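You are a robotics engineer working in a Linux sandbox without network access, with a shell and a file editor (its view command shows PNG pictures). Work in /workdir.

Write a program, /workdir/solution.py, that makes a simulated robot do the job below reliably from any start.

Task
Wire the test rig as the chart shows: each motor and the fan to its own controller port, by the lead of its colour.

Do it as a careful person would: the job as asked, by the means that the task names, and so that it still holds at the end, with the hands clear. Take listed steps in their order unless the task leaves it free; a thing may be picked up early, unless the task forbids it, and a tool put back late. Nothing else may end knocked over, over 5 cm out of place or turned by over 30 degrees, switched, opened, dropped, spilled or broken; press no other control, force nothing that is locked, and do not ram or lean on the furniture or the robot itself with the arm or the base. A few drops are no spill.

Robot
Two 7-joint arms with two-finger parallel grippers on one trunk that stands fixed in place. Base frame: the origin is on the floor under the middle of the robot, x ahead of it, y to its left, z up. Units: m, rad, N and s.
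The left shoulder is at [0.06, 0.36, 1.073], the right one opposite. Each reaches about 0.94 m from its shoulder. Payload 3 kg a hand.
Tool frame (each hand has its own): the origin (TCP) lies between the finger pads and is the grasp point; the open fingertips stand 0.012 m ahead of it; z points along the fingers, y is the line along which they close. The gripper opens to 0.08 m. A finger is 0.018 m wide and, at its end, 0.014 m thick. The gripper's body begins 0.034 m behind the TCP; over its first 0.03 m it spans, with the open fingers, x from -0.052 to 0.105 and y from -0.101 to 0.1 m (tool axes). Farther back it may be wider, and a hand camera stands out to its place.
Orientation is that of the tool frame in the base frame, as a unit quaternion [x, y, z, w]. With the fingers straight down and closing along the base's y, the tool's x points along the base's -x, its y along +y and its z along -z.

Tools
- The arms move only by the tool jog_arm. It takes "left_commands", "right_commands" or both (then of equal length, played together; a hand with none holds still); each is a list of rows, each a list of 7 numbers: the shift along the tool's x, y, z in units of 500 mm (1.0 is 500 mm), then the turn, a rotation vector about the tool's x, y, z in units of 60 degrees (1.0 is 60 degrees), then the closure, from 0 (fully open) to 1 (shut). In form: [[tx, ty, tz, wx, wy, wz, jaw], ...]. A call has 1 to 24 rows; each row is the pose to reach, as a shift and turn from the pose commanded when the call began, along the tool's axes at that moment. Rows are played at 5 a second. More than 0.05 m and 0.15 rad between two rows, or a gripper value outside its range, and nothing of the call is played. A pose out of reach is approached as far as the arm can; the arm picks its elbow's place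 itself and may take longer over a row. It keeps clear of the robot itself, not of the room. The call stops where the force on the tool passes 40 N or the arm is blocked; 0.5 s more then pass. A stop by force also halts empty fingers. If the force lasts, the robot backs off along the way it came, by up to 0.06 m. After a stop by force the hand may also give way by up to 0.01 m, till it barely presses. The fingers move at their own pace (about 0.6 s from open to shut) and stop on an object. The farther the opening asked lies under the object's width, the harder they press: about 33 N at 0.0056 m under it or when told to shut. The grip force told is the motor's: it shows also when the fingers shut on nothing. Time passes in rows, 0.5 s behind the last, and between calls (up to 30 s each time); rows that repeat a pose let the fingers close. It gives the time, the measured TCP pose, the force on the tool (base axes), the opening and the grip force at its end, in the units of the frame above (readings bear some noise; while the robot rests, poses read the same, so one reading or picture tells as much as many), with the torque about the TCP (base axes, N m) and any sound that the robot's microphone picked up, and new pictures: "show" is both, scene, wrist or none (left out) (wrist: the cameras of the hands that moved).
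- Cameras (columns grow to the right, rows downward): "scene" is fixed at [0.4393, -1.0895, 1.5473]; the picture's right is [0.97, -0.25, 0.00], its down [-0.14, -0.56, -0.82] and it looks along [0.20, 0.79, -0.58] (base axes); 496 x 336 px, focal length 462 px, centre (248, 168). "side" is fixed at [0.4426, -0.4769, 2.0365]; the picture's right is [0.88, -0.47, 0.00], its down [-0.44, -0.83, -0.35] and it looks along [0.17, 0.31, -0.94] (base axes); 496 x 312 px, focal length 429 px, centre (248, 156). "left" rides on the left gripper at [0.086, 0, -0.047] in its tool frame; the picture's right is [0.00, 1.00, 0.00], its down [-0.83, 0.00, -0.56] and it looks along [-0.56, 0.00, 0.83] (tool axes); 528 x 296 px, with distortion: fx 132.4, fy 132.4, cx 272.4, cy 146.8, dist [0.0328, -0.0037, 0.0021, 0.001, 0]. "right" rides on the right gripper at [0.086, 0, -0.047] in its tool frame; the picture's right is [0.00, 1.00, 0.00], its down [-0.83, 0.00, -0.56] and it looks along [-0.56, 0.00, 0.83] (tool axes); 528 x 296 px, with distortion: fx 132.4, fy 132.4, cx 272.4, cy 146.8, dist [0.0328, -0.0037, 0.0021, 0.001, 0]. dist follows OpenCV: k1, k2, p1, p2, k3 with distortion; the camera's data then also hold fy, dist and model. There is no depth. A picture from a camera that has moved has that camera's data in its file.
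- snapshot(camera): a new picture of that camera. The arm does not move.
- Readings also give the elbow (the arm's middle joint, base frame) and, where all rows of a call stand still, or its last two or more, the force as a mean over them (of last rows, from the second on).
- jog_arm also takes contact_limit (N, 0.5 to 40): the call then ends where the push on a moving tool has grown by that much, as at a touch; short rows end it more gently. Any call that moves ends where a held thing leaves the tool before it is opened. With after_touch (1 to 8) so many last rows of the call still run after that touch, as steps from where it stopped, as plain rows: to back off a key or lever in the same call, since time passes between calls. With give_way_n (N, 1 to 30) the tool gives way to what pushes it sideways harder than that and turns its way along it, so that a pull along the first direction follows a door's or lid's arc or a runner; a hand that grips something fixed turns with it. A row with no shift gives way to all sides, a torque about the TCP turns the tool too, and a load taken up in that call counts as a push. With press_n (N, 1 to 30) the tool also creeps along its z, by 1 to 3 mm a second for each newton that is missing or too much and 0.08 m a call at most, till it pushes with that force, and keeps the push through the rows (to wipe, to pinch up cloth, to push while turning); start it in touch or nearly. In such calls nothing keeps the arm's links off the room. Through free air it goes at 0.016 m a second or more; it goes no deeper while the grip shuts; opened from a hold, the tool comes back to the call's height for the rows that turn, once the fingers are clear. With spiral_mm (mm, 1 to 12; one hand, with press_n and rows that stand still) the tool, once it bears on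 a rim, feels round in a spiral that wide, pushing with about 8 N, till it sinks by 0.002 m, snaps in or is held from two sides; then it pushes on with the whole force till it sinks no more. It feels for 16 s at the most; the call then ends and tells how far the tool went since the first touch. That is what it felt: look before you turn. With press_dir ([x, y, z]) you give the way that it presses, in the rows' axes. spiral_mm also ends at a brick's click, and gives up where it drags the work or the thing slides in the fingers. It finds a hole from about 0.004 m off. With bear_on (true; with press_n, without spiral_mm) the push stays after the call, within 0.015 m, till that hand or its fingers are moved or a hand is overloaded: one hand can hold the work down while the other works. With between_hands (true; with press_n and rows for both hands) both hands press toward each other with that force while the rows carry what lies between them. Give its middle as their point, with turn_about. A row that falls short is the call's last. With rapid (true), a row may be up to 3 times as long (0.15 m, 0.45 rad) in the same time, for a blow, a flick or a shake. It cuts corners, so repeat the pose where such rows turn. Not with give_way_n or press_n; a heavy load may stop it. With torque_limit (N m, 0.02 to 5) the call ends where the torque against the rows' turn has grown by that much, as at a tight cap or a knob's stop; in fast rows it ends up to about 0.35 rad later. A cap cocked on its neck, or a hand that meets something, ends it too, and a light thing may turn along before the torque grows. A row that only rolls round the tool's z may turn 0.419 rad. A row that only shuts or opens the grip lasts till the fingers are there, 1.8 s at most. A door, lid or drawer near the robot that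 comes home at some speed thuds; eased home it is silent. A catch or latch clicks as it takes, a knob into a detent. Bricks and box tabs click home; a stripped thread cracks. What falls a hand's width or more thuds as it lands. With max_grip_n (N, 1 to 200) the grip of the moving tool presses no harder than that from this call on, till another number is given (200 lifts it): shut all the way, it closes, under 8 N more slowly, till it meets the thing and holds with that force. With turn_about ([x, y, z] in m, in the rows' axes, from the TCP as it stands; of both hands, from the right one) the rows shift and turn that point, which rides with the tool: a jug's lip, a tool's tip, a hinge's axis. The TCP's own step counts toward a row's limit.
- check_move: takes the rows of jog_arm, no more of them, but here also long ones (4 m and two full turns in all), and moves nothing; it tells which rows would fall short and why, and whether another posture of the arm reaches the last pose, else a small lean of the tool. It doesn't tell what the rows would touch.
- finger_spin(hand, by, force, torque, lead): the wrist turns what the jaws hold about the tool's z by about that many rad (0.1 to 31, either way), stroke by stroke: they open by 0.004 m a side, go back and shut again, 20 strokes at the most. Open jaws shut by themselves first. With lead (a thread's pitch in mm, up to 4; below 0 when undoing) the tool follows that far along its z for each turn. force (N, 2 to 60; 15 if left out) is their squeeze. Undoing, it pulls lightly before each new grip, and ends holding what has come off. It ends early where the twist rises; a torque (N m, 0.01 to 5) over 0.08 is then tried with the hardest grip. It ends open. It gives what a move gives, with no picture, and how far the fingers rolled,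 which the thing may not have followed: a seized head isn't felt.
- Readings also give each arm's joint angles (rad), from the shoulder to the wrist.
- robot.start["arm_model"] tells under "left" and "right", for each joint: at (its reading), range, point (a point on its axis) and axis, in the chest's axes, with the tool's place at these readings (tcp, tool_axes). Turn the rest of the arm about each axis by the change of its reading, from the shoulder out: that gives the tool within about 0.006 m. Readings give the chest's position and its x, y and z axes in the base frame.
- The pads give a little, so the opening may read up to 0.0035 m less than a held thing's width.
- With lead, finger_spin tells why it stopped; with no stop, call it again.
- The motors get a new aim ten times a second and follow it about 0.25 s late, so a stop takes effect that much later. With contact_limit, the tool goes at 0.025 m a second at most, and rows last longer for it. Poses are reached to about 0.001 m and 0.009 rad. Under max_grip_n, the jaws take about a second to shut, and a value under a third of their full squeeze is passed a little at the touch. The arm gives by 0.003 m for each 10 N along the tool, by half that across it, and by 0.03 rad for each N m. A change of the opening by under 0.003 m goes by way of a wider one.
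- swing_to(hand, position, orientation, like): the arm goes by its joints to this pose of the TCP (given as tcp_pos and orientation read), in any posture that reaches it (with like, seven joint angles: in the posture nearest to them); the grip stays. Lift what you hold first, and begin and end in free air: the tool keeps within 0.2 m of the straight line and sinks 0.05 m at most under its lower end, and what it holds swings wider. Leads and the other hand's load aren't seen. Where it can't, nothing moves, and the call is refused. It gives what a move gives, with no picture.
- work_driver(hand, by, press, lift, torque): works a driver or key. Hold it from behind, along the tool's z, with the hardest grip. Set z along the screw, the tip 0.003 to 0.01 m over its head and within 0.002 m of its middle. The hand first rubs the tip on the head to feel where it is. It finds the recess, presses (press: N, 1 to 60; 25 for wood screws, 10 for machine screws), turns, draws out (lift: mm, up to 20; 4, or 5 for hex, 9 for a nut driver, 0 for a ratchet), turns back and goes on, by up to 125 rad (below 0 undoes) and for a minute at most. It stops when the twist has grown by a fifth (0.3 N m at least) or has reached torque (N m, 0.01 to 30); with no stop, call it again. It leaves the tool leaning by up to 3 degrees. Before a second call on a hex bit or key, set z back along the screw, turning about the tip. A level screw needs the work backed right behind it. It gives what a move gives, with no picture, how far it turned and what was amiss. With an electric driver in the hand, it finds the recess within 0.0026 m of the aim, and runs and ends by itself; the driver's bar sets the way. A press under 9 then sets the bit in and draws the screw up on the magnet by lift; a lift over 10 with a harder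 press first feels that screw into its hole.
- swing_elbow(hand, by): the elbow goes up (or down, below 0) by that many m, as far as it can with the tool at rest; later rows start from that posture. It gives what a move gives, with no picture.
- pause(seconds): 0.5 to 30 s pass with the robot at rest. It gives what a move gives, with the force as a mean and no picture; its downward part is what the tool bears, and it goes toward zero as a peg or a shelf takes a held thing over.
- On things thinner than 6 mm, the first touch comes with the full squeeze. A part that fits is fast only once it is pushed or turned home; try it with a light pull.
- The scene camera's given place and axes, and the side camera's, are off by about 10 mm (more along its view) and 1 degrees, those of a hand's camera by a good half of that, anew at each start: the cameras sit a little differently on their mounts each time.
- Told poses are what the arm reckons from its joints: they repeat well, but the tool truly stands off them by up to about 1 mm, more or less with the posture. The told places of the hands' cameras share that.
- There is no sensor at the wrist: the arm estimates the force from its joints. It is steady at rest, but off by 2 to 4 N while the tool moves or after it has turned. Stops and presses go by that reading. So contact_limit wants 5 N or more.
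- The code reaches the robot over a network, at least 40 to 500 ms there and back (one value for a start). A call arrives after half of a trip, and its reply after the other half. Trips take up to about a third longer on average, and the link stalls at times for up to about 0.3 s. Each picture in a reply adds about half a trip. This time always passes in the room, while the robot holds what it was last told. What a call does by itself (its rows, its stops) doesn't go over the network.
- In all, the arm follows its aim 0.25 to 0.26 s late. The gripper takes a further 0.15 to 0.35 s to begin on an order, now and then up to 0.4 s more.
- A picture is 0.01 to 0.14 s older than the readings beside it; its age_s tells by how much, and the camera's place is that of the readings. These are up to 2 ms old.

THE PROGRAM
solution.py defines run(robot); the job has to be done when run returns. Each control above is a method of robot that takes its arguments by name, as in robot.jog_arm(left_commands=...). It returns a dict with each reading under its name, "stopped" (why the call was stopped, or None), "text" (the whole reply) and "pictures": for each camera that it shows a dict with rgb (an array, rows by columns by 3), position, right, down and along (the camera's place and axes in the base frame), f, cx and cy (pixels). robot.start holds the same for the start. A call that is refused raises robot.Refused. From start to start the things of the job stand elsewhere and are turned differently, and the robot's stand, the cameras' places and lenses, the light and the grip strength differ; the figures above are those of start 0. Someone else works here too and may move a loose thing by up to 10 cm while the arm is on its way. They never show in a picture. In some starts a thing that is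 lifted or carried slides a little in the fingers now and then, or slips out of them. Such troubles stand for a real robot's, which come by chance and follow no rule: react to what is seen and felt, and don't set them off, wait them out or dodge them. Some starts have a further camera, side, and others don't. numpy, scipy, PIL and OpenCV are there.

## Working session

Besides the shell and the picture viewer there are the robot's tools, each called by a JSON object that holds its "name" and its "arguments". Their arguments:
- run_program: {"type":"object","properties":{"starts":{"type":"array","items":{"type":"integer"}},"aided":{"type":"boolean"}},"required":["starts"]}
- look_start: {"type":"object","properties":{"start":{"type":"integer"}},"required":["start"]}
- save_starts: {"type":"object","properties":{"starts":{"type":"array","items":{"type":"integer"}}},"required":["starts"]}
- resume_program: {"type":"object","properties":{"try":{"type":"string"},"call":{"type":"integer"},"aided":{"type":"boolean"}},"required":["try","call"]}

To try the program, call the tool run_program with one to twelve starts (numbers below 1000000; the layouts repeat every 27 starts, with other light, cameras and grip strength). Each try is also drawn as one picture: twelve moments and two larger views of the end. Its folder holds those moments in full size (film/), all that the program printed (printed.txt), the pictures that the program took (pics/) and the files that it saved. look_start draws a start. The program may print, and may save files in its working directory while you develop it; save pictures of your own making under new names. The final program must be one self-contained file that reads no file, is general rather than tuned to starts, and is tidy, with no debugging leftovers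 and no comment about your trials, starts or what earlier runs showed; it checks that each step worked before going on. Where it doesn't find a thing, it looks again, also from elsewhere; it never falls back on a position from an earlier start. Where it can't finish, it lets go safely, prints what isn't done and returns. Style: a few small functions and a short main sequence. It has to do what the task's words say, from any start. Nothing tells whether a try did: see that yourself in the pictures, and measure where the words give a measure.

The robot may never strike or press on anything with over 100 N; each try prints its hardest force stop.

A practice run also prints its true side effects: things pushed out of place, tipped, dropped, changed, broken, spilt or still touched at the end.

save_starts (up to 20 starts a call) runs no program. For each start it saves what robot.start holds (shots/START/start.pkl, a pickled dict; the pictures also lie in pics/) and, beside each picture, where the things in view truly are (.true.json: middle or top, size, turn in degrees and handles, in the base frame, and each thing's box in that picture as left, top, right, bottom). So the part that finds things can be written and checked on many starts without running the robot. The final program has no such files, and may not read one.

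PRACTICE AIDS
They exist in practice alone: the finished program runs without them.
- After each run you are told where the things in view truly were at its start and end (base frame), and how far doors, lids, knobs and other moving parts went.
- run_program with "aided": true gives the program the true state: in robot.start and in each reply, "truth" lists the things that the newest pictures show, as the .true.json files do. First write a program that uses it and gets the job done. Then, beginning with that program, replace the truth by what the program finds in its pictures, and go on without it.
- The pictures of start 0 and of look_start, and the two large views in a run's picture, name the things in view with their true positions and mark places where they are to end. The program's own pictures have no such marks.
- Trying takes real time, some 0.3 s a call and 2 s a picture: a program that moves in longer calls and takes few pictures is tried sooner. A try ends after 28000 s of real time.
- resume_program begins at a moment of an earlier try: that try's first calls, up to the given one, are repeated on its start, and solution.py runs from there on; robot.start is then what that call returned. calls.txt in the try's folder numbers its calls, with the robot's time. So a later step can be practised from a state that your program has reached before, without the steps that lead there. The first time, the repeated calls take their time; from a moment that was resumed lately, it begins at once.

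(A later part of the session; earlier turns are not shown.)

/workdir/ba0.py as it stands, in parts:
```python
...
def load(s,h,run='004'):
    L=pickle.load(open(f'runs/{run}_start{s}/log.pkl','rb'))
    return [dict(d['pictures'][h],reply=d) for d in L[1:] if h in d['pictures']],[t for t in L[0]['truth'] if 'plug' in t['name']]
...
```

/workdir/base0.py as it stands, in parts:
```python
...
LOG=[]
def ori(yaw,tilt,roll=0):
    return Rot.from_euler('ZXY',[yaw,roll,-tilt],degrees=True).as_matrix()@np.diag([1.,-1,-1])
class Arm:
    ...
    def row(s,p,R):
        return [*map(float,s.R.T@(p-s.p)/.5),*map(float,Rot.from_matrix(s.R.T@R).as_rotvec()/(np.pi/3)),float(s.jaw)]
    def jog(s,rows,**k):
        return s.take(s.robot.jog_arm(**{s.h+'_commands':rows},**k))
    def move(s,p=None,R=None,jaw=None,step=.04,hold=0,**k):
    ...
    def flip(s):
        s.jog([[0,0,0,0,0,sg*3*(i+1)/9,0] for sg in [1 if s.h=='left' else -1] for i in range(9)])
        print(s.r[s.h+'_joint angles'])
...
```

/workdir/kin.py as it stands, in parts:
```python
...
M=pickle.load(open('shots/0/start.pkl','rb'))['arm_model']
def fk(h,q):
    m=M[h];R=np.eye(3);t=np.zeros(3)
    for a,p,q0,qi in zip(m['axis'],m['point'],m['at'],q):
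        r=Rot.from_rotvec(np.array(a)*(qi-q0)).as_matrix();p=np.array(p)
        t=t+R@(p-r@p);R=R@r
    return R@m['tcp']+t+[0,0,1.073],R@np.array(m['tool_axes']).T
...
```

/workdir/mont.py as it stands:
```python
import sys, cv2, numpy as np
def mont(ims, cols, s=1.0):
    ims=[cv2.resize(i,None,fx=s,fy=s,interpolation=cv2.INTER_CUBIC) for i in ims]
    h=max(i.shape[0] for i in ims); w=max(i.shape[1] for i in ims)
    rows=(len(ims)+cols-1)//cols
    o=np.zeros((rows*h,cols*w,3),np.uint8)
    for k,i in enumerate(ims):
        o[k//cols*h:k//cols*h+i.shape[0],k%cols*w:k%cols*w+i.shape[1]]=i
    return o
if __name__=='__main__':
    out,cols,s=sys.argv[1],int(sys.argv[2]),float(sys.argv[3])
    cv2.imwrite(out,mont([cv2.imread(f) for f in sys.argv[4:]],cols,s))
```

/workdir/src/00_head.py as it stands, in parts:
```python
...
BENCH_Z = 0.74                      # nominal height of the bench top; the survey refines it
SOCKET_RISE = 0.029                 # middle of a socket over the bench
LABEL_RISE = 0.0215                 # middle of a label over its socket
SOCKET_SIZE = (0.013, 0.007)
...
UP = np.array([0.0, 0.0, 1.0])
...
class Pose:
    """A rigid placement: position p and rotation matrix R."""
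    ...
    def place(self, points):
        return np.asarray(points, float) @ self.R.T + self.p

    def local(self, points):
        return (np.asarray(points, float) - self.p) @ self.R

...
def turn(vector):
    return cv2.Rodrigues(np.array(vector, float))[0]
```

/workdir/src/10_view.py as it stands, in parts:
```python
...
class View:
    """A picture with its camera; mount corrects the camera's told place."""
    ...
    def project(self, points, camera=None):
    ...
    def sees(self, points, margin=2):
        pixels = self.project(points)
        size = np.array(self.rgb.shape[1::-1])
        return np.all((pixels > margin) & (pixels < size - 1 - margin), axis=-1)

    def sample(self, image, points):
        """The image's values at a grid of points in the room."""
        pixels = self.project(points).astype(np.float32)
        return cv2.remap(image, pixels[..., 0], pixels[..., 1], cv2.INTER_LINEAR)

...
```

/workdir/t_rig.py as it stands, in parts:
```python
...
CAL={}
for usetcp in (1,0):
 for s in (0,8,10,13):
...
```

```bash
cd /workdir; sed -i '1s/$/,numpy as np/' t_rig2.py; python t_rig2.py
```

```text
0 left [ 1.62 -1.55 -3.41] [794.83 770.87] lab [0.1  0.54] f,c [-3.13 -0.12 -0.05] rms 0.104 [0.19 0.06 0.15 0.13 0.4  0.13] [47.94 48.07 48.22]
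0 right [ 2.85 -3.19 -1.29] [795.11 770.  ] lab [0.07 0.61] f,c [-0.31  0.1  -0.02] rms 0.089 [0.14 0.09 0.22 0.19 0.25 0.73] [47.96 47.97 48.04]
8 left [  1.47   3.08 -10.15] [794.71 769.92] lab [0.16 0.5 ] f,c [-1.12 -0.53 -0.18] rms 0.111 [0.23 0.11 0.11 0.2  0.29 0.47] [47.86 47.91 48.05]
8 right [ 2.18 -0.42 -3.39] [794.07 769.93] lab [0.08 0.52] f,c [0.02 0.14 0.19] rms 0.084 [0.09 0.05 0.14 0.14 0.32 0.25] [47.81 47.87 47.87]
10 left [ 2.4  -4.44  5.82] [794.72 770.15] lab [0.18 0.48] f,c [-4.27 -0.31 -0.06] rms 0.113 [0.13 0.05 0.07 0.15 0.43 0.22] [47.96 48.07 48.12]
10 right [ 1.87 -0.89  2.17] [795.43 769.45] lab [0.15 0.51] f,c [-3.47  0.04 -0.18] rms 0.076 [0.19 0.13 0.14 0.39 0.51 0.35] [47.97 47.98 48.  ]
13 left [ 1.47 -0.79 15.77] [794.94 769.71] lab [0.06 0.49] f,c [ 1.36 -0.04  0.12] rms 0.085 [0.12 0.08 0.12 0.23 0.23 0.26] [47.81 47.91 47.91]
13 right [-1.84  2.    0.27] [794.89 769.37] lab [0.08 0.51] f,c [-1.77  0.19  0.13] rms 0.078 [0.11 0.1  0.12 0.18 0.27 0.23] [47.99 48.02 48.05]
0 left [ 1.62 -1.59 -2.92] [794.97 770.23] lab [0.1  0.55] f,c [-2.32 -0.11  0.03] rms 0.106 [0.19 0.09 0.12 0.12 0.53 0.52] [47.95 48.12 48.28]
0 right [ 3.31 -2.94 -1.66] [794.33 770.35] lab [0.08 0.61] f,c [-2.92  0.26 -0.11] rms 0.091 [0.17 0.1  0.17 0.2  0.32 1.13] [48.   48.03 48.06]
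8 left [ 1.25  2.89 -9.66] [794.88 769.63] lab [0.14 0.44] f,c [-3.05 -0.35 -0.07] rms 0.113 [0.21 0.12 0.18 0.22 0.37 0.61] [47.85 47.87 48.01]
8 right [ 2.17 -0.72 -4.64] [794.25 770.76] lab [0.12 0.55] f,c [ 1.27  0.17 -0.03] rms 0.084 [0.14 0.09 0.11 0.21 0.31 0.51] [47.87 47.91 47.91]
10 left [ 2.32 -4.21  6.31] [794.23 770.07] lab [0.14 0.41] f,c [-6.47 -0.31 -0.01] rms 0.114 [0.14 0.08 0.1  0.24 0.4  0.45] [47.92 48.06 48.09]
10 right [ 1.57 -0.67  3.22] [794.52 768.39] lab [0.1  0.51] f,c [-1.73 -0.05  0.13] rms 0.075 [0.24 0.15 0.1  0.37 0.45 0.54] [47.91 47.91 47.92]
13 left [ 1.49 -0.79 16.42] [794.34 769.35] lab [0.09 0.44] f,c [-2.85 -0.12 -0.06] rms 0.084 [0.15 0.06 0.18 0.23 0.37 0.46] [47.93 48.02 48.03]
13 right [-1.82  2.15 -0.16] [794.28 769.52] lab [0.1  0.52] f,c [-1.96  0.19  0.27] rms 0.078 [0.08 0.06 0.11 0.29 0.32 0.47] [48.   48.04 48.06]
```

```bash
cd /workdir; sed -i 's/^SOCKET_RISE = 0.029 /SOCKET_RISE = 0.030 /; s/^LABEL_RISE = 0.0215/LABEL_RISE = 0.022 /' src/00_head.py
python - <<'E'
import re
s=open('src/20_rig.py').read()
s=s.replace("ZPRIOR","0.001").replace("JIT","([0.0002] * 3 + [0.0006] * 3)")
open('src/20_rig.py','w').write(s)
E
sed -i 's/for usetcp in (1,0)/for usetcp in (0,)/' t_rig.py; python t_rig.py | cut -c1-100
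cat > t_plug0.py <<'E'
import pickle,numpy as np
from mont import mont
for f in ('00_head','10_view'):exec(open(f'src/{f}.py').read())
CAL=pickle.load(open('cal.pkl','rb'))
out={'top':[],'tip':[],'side':[],'tipside':[],'front':[]}
for s in (0,8,10,13):
  L=pickle.load(open(f'runs/004_start{s}/log.pkl','rb'))
  T=[t for t in L[0]['truth'] if 'plug' in t['name']]
  for h in ('left','right'):
    for d in L[3:]:
      if h not in d['pictures']:continue
      v=View(d['pictures'][h],CAL[s,h][0])
      for t in T:
        P=Pose([*t['centre'][:2],.7465],turn(np.radians(t['yaw']+90)*UP));c=P.local(v.camera.p)
        if c[2]>.15 or v.project(P.p)[1]>185 or not v.sees(P.p,30) or t['centre'][2]>.7465 or 'blue' in t['name']:continue
        a,b=np.meshgrid(np.arange(-.03,.03,.0001),np.arange(-.015,.015,.0001))
        if np.hypot(*c[:2])<.04:
            out['top'].append(v.sample(v.rgb,P.place(np.stack([a,b,0*a+.0065],-1))))
            out['tip'].append(v.sample(v.rgb,P.place(np.stack([a,b,0*a+.003],-1))))
        if abs(c[1])>.13 and abs(c[0])<.06:
            out['side'].append(v.sample(v.rgb,P.place(np.stack([a,0*a+.008*np.sign(c[1]),-b],-1))))
            out['tipside'].append(v.sample(v.rgb,P.place(np.stack([a,0*a+.006*np.sign(c[1]),-b],-1))))
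ims=[]
for k,o in out.items():
    if not o: continue
    print(k,len(o))
    for im in (np.mean(o,0),o[-3]):
      im=(im*255).astype(np.uint8)[...,::-1].copy()
      im[::50,::4]=255;im[::4,::50]=255;ims.append(im)
cv2.imwrite('v/a.png',mont(ims,2))
E
python t_plug0.py
```

```text
0 left [ 1.72 -1.38 -3.02] [0.18 0.02 0.61] [794.98 770.33] -0.07 92 rms 0.133 jit [0.16 0.05 0.12 0
      -171.5 [48.19 47.93 48.19 47.89 69.03 69.94]
0 right [ 2.81 -3.08 -1.07] [ 0.13 -0.22 -0.32] [795.04 769.97] -0.07 106 rms 0.124 jit [0.11 0.06 0
      -369.7 [64.72 64.86 68.91 48.01 47.93 47.96 47.99 69.04]
8 left [ 2.27  3.36 -9.82] [ 0.1  -0.78 -0.14] [794.68 769.56] 0.02 108 rms 0.151 jit [0.15 0.09 0.1
      -190.3 [117.11  47.87  48.03  47.9   68.88  69.97]
8 right [ 2.02 -0.46 -3.26] [-0.11 -0.06 -0.22] [794.08 769.94] 0.01 106 rms 0.102 jit [0.08 0.05 0.
      -319.2 [64.76 64.94 68.88 47.87 47.85 47.75 47.86 68.52]
10 left [ 2.62 -3.87  6.26] [-0.59 -0.26 -0.42] [794.49 769.53] 0.01 97 rms 0.155 jit [0.13 0.07 0.0
      -190.0 [68.79 47.91 47.97 48.04 47.9  68.92 69.93]
10 right [ 1.72 -0.8   2.4 ] [ 0.09 -0.01 -0.82] [795.48 769.13] -0.11 101 rms 0.112 jit [0.16 0.12 
      -321.3 [64.94 64.95 68.91 47.86 47.89 47.77 47.7  68.71]
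13 left [ 1.53 -0.6  15.75] [-0.15 -0.65  0.45] [794.7  769.88] 0.01 82 rms 0.1 jit [0.1  0.06 0.1  
      -202.3 [79.31 47.93 47.85 47.95 68.93 69.93]
13 right [-2.    1.92  0.23] [-0.13 -0.05 -0.03] [794.61 769.43] -0.11 114 rms 0.099 jit [0.1  0.11 
      -370.5 [64.73 64.86 68.99 47.99 47.98 47.95 48.02 68.86]
top 21
tip 21
side 47
tipside 47
```

View /workdir/v/a.png

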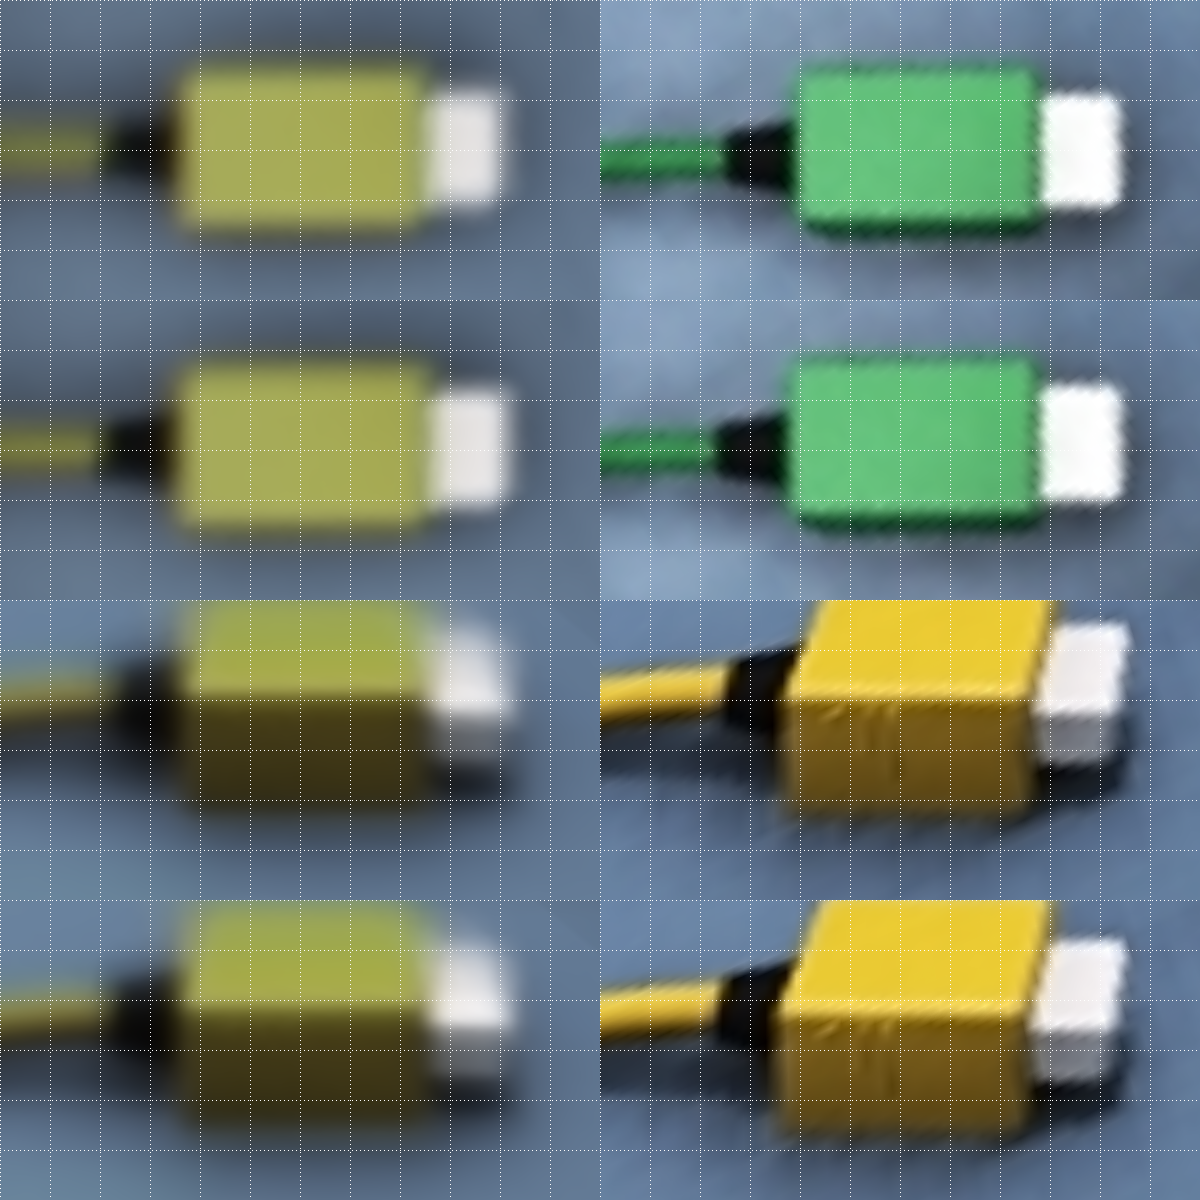

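```bash
cd /workdir; sed -i 's/^LOG=\[\]/LOG=[]\nimport builtins\nOUT=open("out.txt","w")\ndef print(*a): builtins.print(*a,file=OUT,flush=True)/' base0.py
cat base0.py - > solution.py <<'E'
Y0=-0.0752
SOCK=dict(red=(.235,.096),blue=(.165,.048),yellow=(0,-.165),green=(-.048,-.23),orange=(-.096,-.295))
def plugs(r,c): return sorted([t for t in r['truth'] if t['name']==c+' plug'],key=lambda t:-t['centre'][1])
def tell(r,c): print('    ',c,[(t['centre'],t.get('yaw'),t.get('tilt'),t['foot_top_z']) for t in plugs(r,c)],[l for l in r['text'].split('\n') if not l.startswith(('left','right','chest','time'))])
def main(robot):
    L,R=Arm(robot,'left'),Arm(robot,'right')
    L.flip();R.flip()
    for A,sg in ((L,1),(R,-1)):
        A.move([.6,.42*sg,1.0],ori(0,15))
    for A,c in ((L,'red'),(L,'blue')):
      for i in (0,1):
        r=robot.snapshot(camera='side');LOG.append(r);tell(r,c)
        r=A.move([.66,.12,.9],ori(0,20),jaw=.55,show='wrist')
        t=plugs(r,c)[i];yaw=(t['yaw']+180)%180-90;d=np.array([np.cos(np.radians(yaw)),np.sin(np.radians(yaw)),0])
        g=np.array(t['centre'])-.004*d;g[2]=.7562
        A.move(g+[0,0,.04],ori(yaw,25),show='wrist')
        A.move(g,ori(yaw,25),step=.01,show='wrist')
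        A.move(g,ori(yaw,25))
        tell(A.move(g,ori(yaw,25),jaw=1,hold=4,show='wrist'),c)
        h=A.p[2]-.7465
        tell(A.move(g+[0,0,.03],ori(yaw,25),step=.01,show='wrist'),c)
        s=np.array([.795-.0205-.004,Y0+SOCK[c][i],.770+h])
        tell(A.move(s-[.05,0,0],ori(0,25),step=.02,show='wrist'),c)
        tell(A.move(s-[.004,0,0],ori(0,25),step=.02),c)
        tell(A.move(s-[.003,0,0],ori(0,25),step=.02,show='wrist'),c)
        for k in range(9):
            r=A.jog([A.row(A.p+[.002,0,0],A.R)]*3)
            print((A.p-s)*1000,r[A.h+'_ft_force'],r['stopped']);tell(r,c)
            if abs(r[A.h+'_ft_force'][0])>22:break
        LOG.append(robot.snapshot(camera=A.h))
        tell(A.move(jaw=.65,hold=4,show='wrist'),c)
        tell(A.move(A.p+[-.02,0,.06],show='wrist'),c)
E
```

```text
(no output)
```

{"name": "run_program", "arguments": {"starts": [0], "aided": true}}

```text
start 0: the program ran to its end; ended at 117 s after 82 calls; force stops 4, the hardest at 40 N; side effects: none; picture: runs/005_start0/film.png
truly, at the start (base frame, m): red lead middle [0.533, 0.142, 0.741]; red plug middle [0.593, 0.227, 0.746], turned -64.0 degrees; red plug middle [0.637, 0.137, 0.746], turned -64.0 degrees; blue lead middle [0.619, 0.07, 0.743]; blue plug middle [0.726, 0.083, 0.746], turned -115.0 degrees; blue plug middle [0.684, -0.007, 0.746], turned -115.0 degrees; yellow lead middle [0.632, -0.048, 0.743]; yellow plug middle [0.735, -0.062, 0.746], turned -126.0 degrees; yellow plug middle [0.676, -0.143, 0.746], turned -126.0 degrees; green lead middle [0.545, -0.138, 0.742]; green plug middle [0.638, -0.09, 0.747], turned -91.0 degrees; green plug middle [0.636, -0.19, 0.746], turned -91.0 degrees; orange lead middle [0.627, -0.364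, 0.743]; orange plug middle [0.728, -0.34, 0.746], turned -106.0 degrees; orange plug middle [0.701, -0.437, 0.746], turned -106.0 degrees
truly, at the end (base frame, m): red lead middle [0.689, 0.107, 0.748]; red plug middle [0.782, 0.159, 0.769], turned -90.0 degrees; red plug middle [0.772, 0.024, 0.746], turned -113.0 degrees; blue lead middle [0.691, 0.082, 0.745]; blue plug middle [0.713, -0.011, 0.748], turned 171.0 degrees; blue plug middle [0.76, 0.088, 0.747], turned -77.0 degrees; yellow lead middle [0.655, -0.001, 0.744]; yellow plug middle [0.771, 0.067, 0.748], turned -96.0 degrees; yellow plug middle [0.675, -0.14, 0.746], turned -148.0 degrees; green lead middle [0.553, -0.128, 0.743]; green plug middle [0.651, -0.067, 0.747], turned -84.0 degrees; green plug middle [0.636, -0.19, 0.746], turned -91.0 degrees; orange lead middle [0.627, -0.364, 0.743]; orange plug middle [0.728, -0.34, 0.746], turned -106.0 degrees; orange plug middle [0.701, -0.437, 0.746], turned -106.0 degrees; wiring chart middle [1.072, -0.034, 0.873], turned -81.0 degrees
```

```bash
cd /workdir; d=$(ls -d runs/* | tail -1); sed 's/\] \[[-0-9. e]*\] F/] F/; s/None \[.*\(, [-0-9.]*, [-0-9.]*\), [-0-9.]*\]$/\1/' $d/out.txt | cut -c1-260 | head -75
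```

```text
[0.494, -0.063, 0.014, 2.26, -0.003, 0.944, -2.637]
[0.707, -0.564, -0.466, 2.576, -0.276, 1.091, -2.716]
left t 7.5 to [0.6  0.42 1.  ] err [-2.2  1.  -1.5] F [-2.7, 1.1, -3.5] w 0.08 , 0.054, 0.525
right t 9.4 to [ 0.6  -0.42  1.  ] err [-0.8 -1.6 -0.2] F [1.0, -4.1, 3.0] w 0.08 , 0.017, 0.536
     red [([0.593, 0.227, 0.746], -64.0, 90, [0.74, 0.753]), ([0.637, 0.137, 0.746], -64.0, 90, [0.74, 0.753])] ['taken']
left t 12.0 to [0.66 0.12 0.9 ] err [ 0.2 -0.6 -0.8] F [-2.6, 1.6, -1.4] w 0.0359 , -0.14, 0.33
left t 13.8 to [0.5894 0.2252 0.7962] err [1.3952 1.1535 0.4   ] F [-2.1, -0.2, -0.7] w 0.0359 , -0.168, -0.038
left t 15.5 to [0.5894 0.2252 0.7562] err [ 0.2952  0.3535 -0.1   ] F [-1.4, 0.6, -1.7] w 0.0359 , -0.162, -0.098
left t 16.4 to [0.5894 0.2252 0.7562] err [ 0.1952  0.0535 -0.1   ] F [-0.5, -0.1, -2.5] w 0.0359 , -0.164, -0.098
left t 18.1 to [0.5894 0.2252 0.7562] err [-0.2048 -1.2465 -0.2   ] F [-2.0, 0.4, -0.4] w 0.0152 , -0.162, -0.098
     red [([0.594, 0.226, 0.747], -64.0, 90, [0.74, 0.753]), ([0.637, 0.137, 0.746], -64.0, 90, [0.74, 0.753])] []
left t 19.6 to [0.5894 0.2252 0.7862] err [-0.3048  1.1535  0.3   ] F [-2.3, 0.0, -2.0] w 0.0152 , -0.187, -0.047
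     red [([0.593, 0.229, 0.777], -64.0, 90, [0.771, 0.784]), ([0.637, 0.137, 0.746], -64.0, 90, [0.74, 0.753])] []
left t 21.9 to [0.7205 0.1598 0.7795] err [ 0.2 -0.4 -0.3] F [-4.9, 0.7, 0.0] w 0.0152 , -0.318, 0.061
     red [([0.725, 0.159, 0.769], -90.0, 95, [0.76, 0.777]), ([0.648, 0.131, 0.746], -72.0, 90, [0.74, 0.753])] []
left t 23.2 to [0.7665 0.1598 0.7795] err [-0.   0.2  0.4] F [-5.9, 0.4, -2.2] w 0.0152 , -0.314, 0.171
     red [([0.771, 0.16, 0.769], -90.0, 95, [0.761, 0.777]), ([0.675, 0.116, 0.746], -105.0, 90, [0.74, 0.753])] []
left t 24.1 to [0.7675 0.1598 0.7795] err [-0.4 -0.6 -0.8] F [-2.7, 0.0, -2.3] w 0.0152 , -0.314, 0.159
     red [([0.771, 0.159, 0.768], -90.0, 95, [0.76, 0.776]), ([0.676, 0.116, 0.746], -106.0, 90, [0.74, 0.753])] []
[-1.4 -0.9 -0.8] [-2.2, -1.3, -1.7] None
     red [([0.773, 0.159, 0.768], -90.0, 95, [0.76, 0.776]), ([0.676, 0.116, 0.746], -106.0, 90, [0.74, 0.753])] []
[ 0.6 -0.4 -0.6] [-3.5, -0.1, -1.3] None
     red [([0.775, 0.159, 0.768], -90.0, 95, [0.76, 0.776]), ([0.676, 0.116, 0.746], -106.0, 90, [0.74, 0.753])] []
[ 1.4 -0.5 -0.8] [-7.8, 0.4, -1.8] None
     red [([0.776, 0.159, 0.768], -90.0, 95, [0.76, 0.776]), ([0.676, 0.116, 0.746], -106.0, 90, [0.74, 0.753])] []
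[ 2.5 -0.5 -0.6] [-9.6, -0.2, -1.9] None
     red [([0.777, 0.159, 0.768], -90.0, 95, [0.76, 0.776]), ([0.676, 0.116, 0.746], -106.0, 90, [0.74, 0.753])] []
[ 3.4 -0.4 -0.6] [-12.9, 0.1, -0.7] None
     red [([0.778, 0.159, 0.768], -90.0, 95, [0.76, 0.777]), ([0.676, 0.116, 0.746], -106.0, 90, [0.74, 0.753])] []
[ 5.9 -0.4 -0.5] [-14.0, 1.8, -0.3] None
     red [([0.781, 0.159, 0.768], -90.0, 95, [0.76, 0.777]), ([0.676, 0.116, 0.746], -106.0, 90, [0.74, 0.753])] []
[ 7.3 -0.3 -0.4] [-16.0, 1.8, -0.7] None
     red [([0.782, 0.159, 0.769], -90.0, 95, [0.76, 0.777]), ([0.676, 0.116, 0.746], -106.0, 90, [0.74, 0.753])] ['heard: snap']
[ 7.4 -0.3 -0.4] [-20.3, 2.9, 1.2] None
     red [([0.782, 0.159, 0.769], -90.0, 95, [0.761, 0.777]), ([0.676, 0.116, 0.746], -106.0, 90, [0.74, 0.753])] []
[ 7.6 -0.3 -0.3] [-27.0, 4.0, 3.2] None
     red [([0.782, 0.159, 0.769], -90.0, 94, [0.761, 0.777]), ([0.676, 0.116, 0.746], -106.0, 90, [0.74, 0.753])] []
left t 38.2 to [0.7781 0.1595 0.7792] err [-0.1  0.   0. ] F [-2.8, 0.2, -1.2] w 0.0281 , -0.312, 0.208
     red [([0.782, 0.159, 0.769], -90.0, 94, [0.761, 0.777]), ([0.676, 0.116, 0.746], -106.0, 90, [0.74, 0.753])] []
left t 39.3 to [0.758  0.1595 0.8392] err [ 6.5 -0.2 -1.2] F [-0.7, -2.1, -2.7] w 0.0281 , -0.332, 0.243
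     red [([0.782, 0.159, 0.769], -90.0, 94, [0.761, 0.777]), ([0.676, 0.116, 0.746], -106.0, 90, [0.74, 0.753])] []
     red [([0.782, 0.159, 0.769], -90.0, 94, [0.761, 0.777]), ([0.676, 0.116, 0.746], -106.0, 90, [0.74, 0.753])] ['taken']
left t 41.1 to [0.66 0.12 0.9 ] err [-0.1 -1.1  0.5] F [-1.0, 1.0, -1.9] w 0.0363 , -0.332, 0.335
left t 42.6 to [0.6722 0.1171 0.7962] err [-0.455   0.5975 -0.3   ] F [-2.7, 0.5, -1.2] w 0.0363 , -0.461, -0.005
left t 44.3 to [0.6722 0.1171 0.7562] err [ 0.145  -0.5025  0.    ] F [-3.5, -0.7, -2.8] w 0.0363 , -0.471, -0.063
left t 45.2 to [0.6722 0.1171 0.7562] err [ 0.245  -0.4025  0.1   ] F [-1.0, 0.8, -2.3] w 0.0363 , -0.471, -0.061
left t 46.9 to [0.6722 0.1171 0.7562] err [-0.155   0.4975  1.    ] F [-3.0, -1.2, 1.5] w 0.016 , -0.469, -0.066
     red [([0.782, 0.16, 0.769], -90.0, 94, [0.761, 0.777]), ([0.679, 0.116, 0.747], -103.0, 90, [0.74, 0.754])] []
left t 48.1 to [0.6722 0.1171 0.7862] err [-0.055   0.2975 -0.7   ] F [-3.1, -0.2, -2.7] w 0.0156 , -0.487, -0.019
     red [([0.782, 0.16, 0.769], -90.0, 94, [0.761, 0.777]), ([0.681, 0.115, 0.775], -105.0, 91, [0.768, 0.783])] []
left t 50.0 to [0.7205 0.0208 0.7807] err [-0.9 -0.2 -0.4] F [-2.2, 1.0, -3.2] w 0.0156 , -0.295, 0.244
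     red [([0.782, 0.159, 0.769], -90.0, 94, [0.761, 0.777]), ([0.729, 0.021, 0.77], -89.0, 91, [0.763, 0.777])] []
left t 51.4 to [0.7665 0.0208 0.7807] err [-4.3 -1.2 -0.4] F [-19.2, 2.0, 1.5] w 0.0152 , -0.281, 0.356
     red [([0.782, 0.159, 0.769], -90.0, 94, [0.761, 0.777]), ([0.775, 0.019, 0.774], -91.0, 89, [0.767, 0.781])] []
left t 52.2 to [0.7675 0.0208 0.7807] err [-5.3 -1.4 -1.2] F [-32.1, 3.4, 1.3] w 0.0152 , -0.284, 0.346
     red [([0.782, 0.159, 0.769], -90.0, 94, [0.761, 0.777]), ([0.775, 0.019, 0.774], -90.0, 89, [0.767, 0.781])] []
[-8.  -1.8 -1.9] [-38.5, 3.3, 3.3] None
     red [([0.782, 0.159, 0.769], -90.0, 94, [0.761, 0.777]), ([0.775, 0.019, 0.773], -90.0, 89, [0.766, 0.78])] []
left t 57.1 to [0.7625 0.019  0.7788] err [-0.6  0.  -1.1] F [-2.8, 0.0, 1.0] w 0.0285 , -0.286, 0.347
     red [([0.782, 0.159, 0.769], -90.0, 94, [0.761, 0.777]), ([0.773, 0.02, 0.746], -104.0, 90, [0.74, 0.753])] []
left t 58.4 to [0.7419 0.019  0.8377] err [11.3  3.4  3.7] F [-2.6, 0.7, -1.8] w 0.0285 , -0.309, 0.379
     red [([0.782, 0.159, 0.769], -90.0, 94, [0.761, 0.777]), ([0.773, 0.02, 0.746], -104.0, 90, [0.74, 0.753])] []
     blue [([0.708, -0.051, 0.746], -129.0, 90, [0.74, 0.753]), ([0.742, -0.08, 0.747], -173.0, 90, [0.74, 0.753])] ['taken']
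left t 60.2 to [0.66 0.12 0.9 ] err [ 0.1  0.6 -0.2] F [-1.4, -0.4, -0.8] w 0.0363 , -0.318, 0.328
left t 62.1 to [ 0.7049 -0.0485  0.7962] err [ 0.0086 -0.7173  0.3   ] F [-2.8, 3.4, -1.0] w 0.0363 , -0.386, 0.248
left t 63.8 to [ 0.7049 -0.0485  0.7562] err [ 0.3086  0.1827 -0.2   ] F [-1.6, -1.9, -1.5] w 0.0363 , -0.361, 0.19
left t 64.7 to [ 0.7049 -0.0485  0.7562] err [ 0.1086 -0.2173 -0.1   ] F [-0.6, 0.9, -1.8] w 0.0363 , -0.363, 0.19
left t 66.3 to [ 0.7049 -0.0485  0.7562] err [-0.1914  0.0827 -0.1   ] F [-0.7, -0.3, -0.7] w 0.0172 , -0.363, 0.204
     blue [([0.709, -0.051, 0.749], -129.0, 82, [0.74, 0.759]), ([0.75, -0.069, 0.747], -173.0, 90, [0.74, 0.753])] []
left t 67.8 to [ 0.7049 -0.0485  0.7862] err [-0.8914 -0.3173 -0.8   ] F [-2.8, -0.5, -4.2] w 0.0172 , -0.37, 0.22
     blue [([0.708, -0.051, 0.778], -129.0, 82, [0.769, 0.788]), ([0.751, -0.069, 0.747], -173.0, 90, [0.74, 0.753])] []
left t 70.0 to [0.7205 0.0898 0.7796] err [ 0.1 -0.2  0.7] F [-2.6, -2.3, -1.9] w 0.0172 , -0.211, 0.148
     blue [([0.725, 0.091, 0.773], -89.0, 82, [0.764, 0.783]), ([0.723, -0.028, 0.747], 180.0, 87, [0.74, 0.755])] []
left t 71.4 to [0.7665 0.0898 0.7796] err [-17.8   0.9  -6.4] F [-1.9, 0.2, -2.1] w 0.0152 stopped in row 3 (left hand): the force on the tool passed its limit at 40 N (the readings are from after the stop); the commanded pose is now the measured one [0.508, 0
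     blue [([0.751, 0.091, 0.767], -90.0, 88, [0.76, 0.775]), ([0.714, -0.011, 0.748], 172.0, 83, [0.739, 0.757])] ['stops so far: 1, the hardest at 40 N', 'stopped in row 3 (left hand): the force on the tool passed its limit at 40 N (the readings are from aft
```

```bash
cd /workdir; d=$(ls -d runs/* | tail -1); python mont.py v/a.png 4 0.9 $(ls $d/pics/*left.png | sed -n '3,22p')
```

```text
(no output)
```

View /workdir/v/a.png

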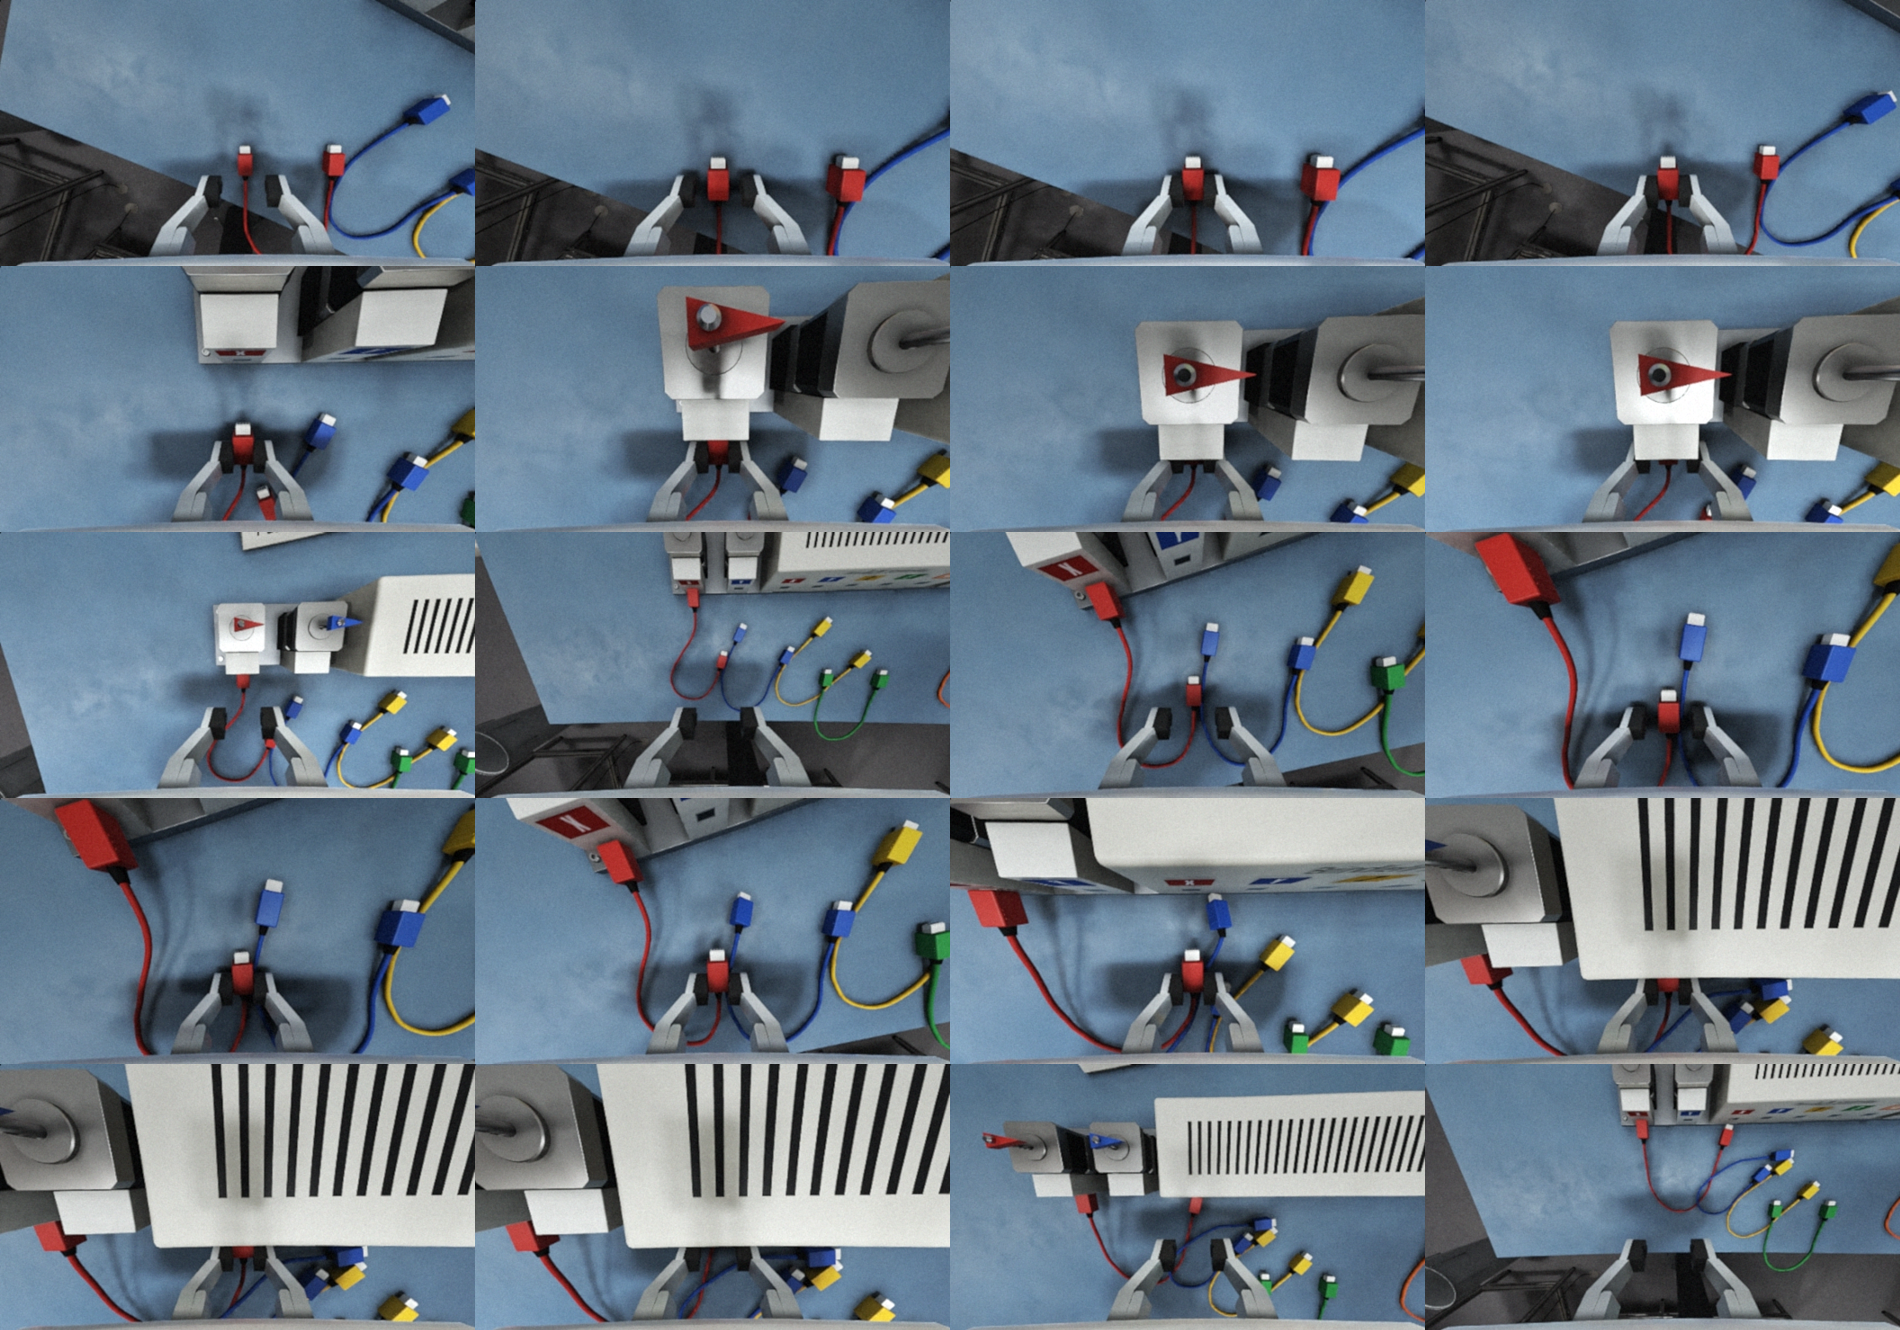

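```bash
cd /workdir; cat > t_kin.py <<'E'
from kin import *
def jac(h,q):
    p,R=fk(h,q);J=[]
    for i in range(7):
        a,b=fk(h,q+1e-5*np.eye(7)[i]);J.append(np.r_[a-p,Rot.from_matrix(b@R.T).as_rotvec()]/1e-5)
    return p,R,np.array(J).T
def jog(h,q,p1,R1,n=12):
    p0,R0=fk(h,q);w=Rot.from_matrix(R0.T@R1).as_rotvec();lo,hi=np.array(M[h]['range']).T
    for t in np.arange(1,n+1)/n:
        for _ in range(2):
            p,R,J=jac(h,q);e=np.r_[p0+(p1-p0)*t-p,Rot.from_matrix(R0@Rot.from_rotvec(w*t).as_matrix()@R.T).as_rotvec()]
            q=np.clip(q+J.T@np.linalg.solve(J@J.T+1e-5*np.eye(6),e),lo,hi)
    return q
if __name__=='__main__':
  L=pickle.load(open('runs/004_start8/log.pkl','rb'))
  for h,ks in (('left',range(5,13)),('right',range(18,31))):
    for k in ks:
        a,b=L[k],L[k+1];q=np.array(a[h+'_joint angles']);q1=np.array(b[h+'_joint angles'])
        print(h,q1,jog(h,q,*fk(h,q1))-q1,(fk(h,q1)[0]-b[h+'_tcp_pos'])*1000)
E
python t_kin.py
```

```text
left [ 0.545  0.38  -0.169  2.103 -0.644  0.229 -2.14 ] [ 0.01   0.    -0.01   0.001  0.009 -0.002 -0.006] [-0.15  -0.602  0.74 ]
left [ 0.492  0.717 -0.309  2.    -0.684 -0.079 -2.135] [-0.008 -0.001  0.004 -0.006 -0.036  0.004  0.031] [-0.137 -0.513 -0.037]
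left [ 0.545  0.787 -0.234  1.826 -0.641  0.068 -2.091] [ 0.007  0.001 -0.006  0.002  0.019 -0.003 -0.014] [-0.03  -0.282 -0.026]
left [ 0.681  0.824 -0.241  1.742 -0.606  0.175 -2.012] [-0.003 -0.     0.003 -0.001 -0.007  0.001  0.005] [-0.572 -0.586 -0.745]
left [ 1.203  1.028 -0.813  1.827 -0.658 -0.14  -1.557] [ 0.001  0.     0.001  0.002  0.014 -0.001 -0.013] [-0.275 -0.741 -0.131]
left [ 1.18   1.105 -0.991  2.056 -0.621 -0.487 -1.625] [ 0.008  0.014 -0.017 -0.006 -0.026 -0.007  0.038] [-0.366  0.243 -0.575]
left [ 0.213  0.89  -0.298  1.649 -1.681 -0.572 -1.895] [ 0.136  0.038 -0.175  0.01   0.125 -0.004 -0.022] [ 0.089 -0.799 -0.229]
left [ 0.387  0.935 -0.264  1.489 -1.847 -0.461 -1.534] [ 0.053  0.011 -0.074  0.012  0.083 -0.036 -0.04 ] [-0.01  -0.03   1.011]
right [ 0.335  0.316 -0.105  2.211 -0.724  0.138 -2.196] [-0.01  -0.     0.01  -0.001 -0.009  0.002  0.006] [ 0.218 -0.115  0.226]
right [ 0.297  0.688 -0.265  2.04  -0.848 -0.136 -2.14 ] [ 0.005 -0.    -0.002  0.006  0.033 -0.003 -0.03 ] [0.504 0.92  0.162]
right [ 0.403  0.742 -0.22   1.922 -0.696 -0.016 -2.166] [-0.03  -0.002  0.024 -0.013 -0.085  0.013  0.067] [ 0.174 -0.8   -0.54 ]
right [ 0.595  0.757 -0.284  1.892 -0.689  0.028 -2.021] [ 0.007  0.001 -0.006  0.003  0.02  -0.003 -0.015] [ 0.83  -0.087  0.957]
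right [ 1.201  1.044 -0.904  1.99  -0.572 -0.325 -1.667] [-0.004 -0.007  0.013  0.006  0.038  0.003 -0.043] [ 0.079 -0.081  0.08 ]
right [ 0.93   0.948 -0.78   2.185 -0.333 -0.571 -2.159] [ 0.138  0.161 -0.218 -0.045 -0.242 -0.005  0.395] [-0.159  0.133 -0.004]
right [-0.126  0.88  -0.042  1.614 -1.953 -0.515 -1.873] [ 0.222  0.022 -0.287  0.038  0.268 -0.061 -0.123] [ 0.034  0.345 -0.067]
right [ 0.096  0.874 -0.056  1.599 -1.925 -0.41  -1.71 ] [-0.003  0.     0.004 -0.001 -0.006  0.002  0.004] [-0.107  0.13  -0.127]
right [ 0.41   0.764  0.035  1.714 -0.92   0.639 -1.258] [ 0.06  -0.001 -0.07   0.006  0.06  -0.028 -0.028] [ 0.84  -0.936  0.178]
right [-0.391  0.82   0.569  1.922 -0.916  0.07  -2.238] [ 0.002 -0.001 -0.002  0.001  0.005 -0.001 -0.004] [-0.046  0.433  0.25 ]
right [ 0.101  0.682  0.229  1.805 -1.169  0.618 -1.995] [ 0. -0. -0.  0.  0. -0. -0.] [0.528 0.067 1.019]
right [-0.211  0.744  0.531  1.738 -0.648  0.649 -2.466] [-0.003  0.001  0.004 -0.    -0.004  0.001  0.002] [ 0.191  0.336 -0.489]
right [-0.801 -0.225  0.71   2.576  0.438  0.428 -3.594] [-0.071 -0.014  0.074 -0.003  0.043  0.009 -0.031] [-0.045  0.228 -0.185]
```

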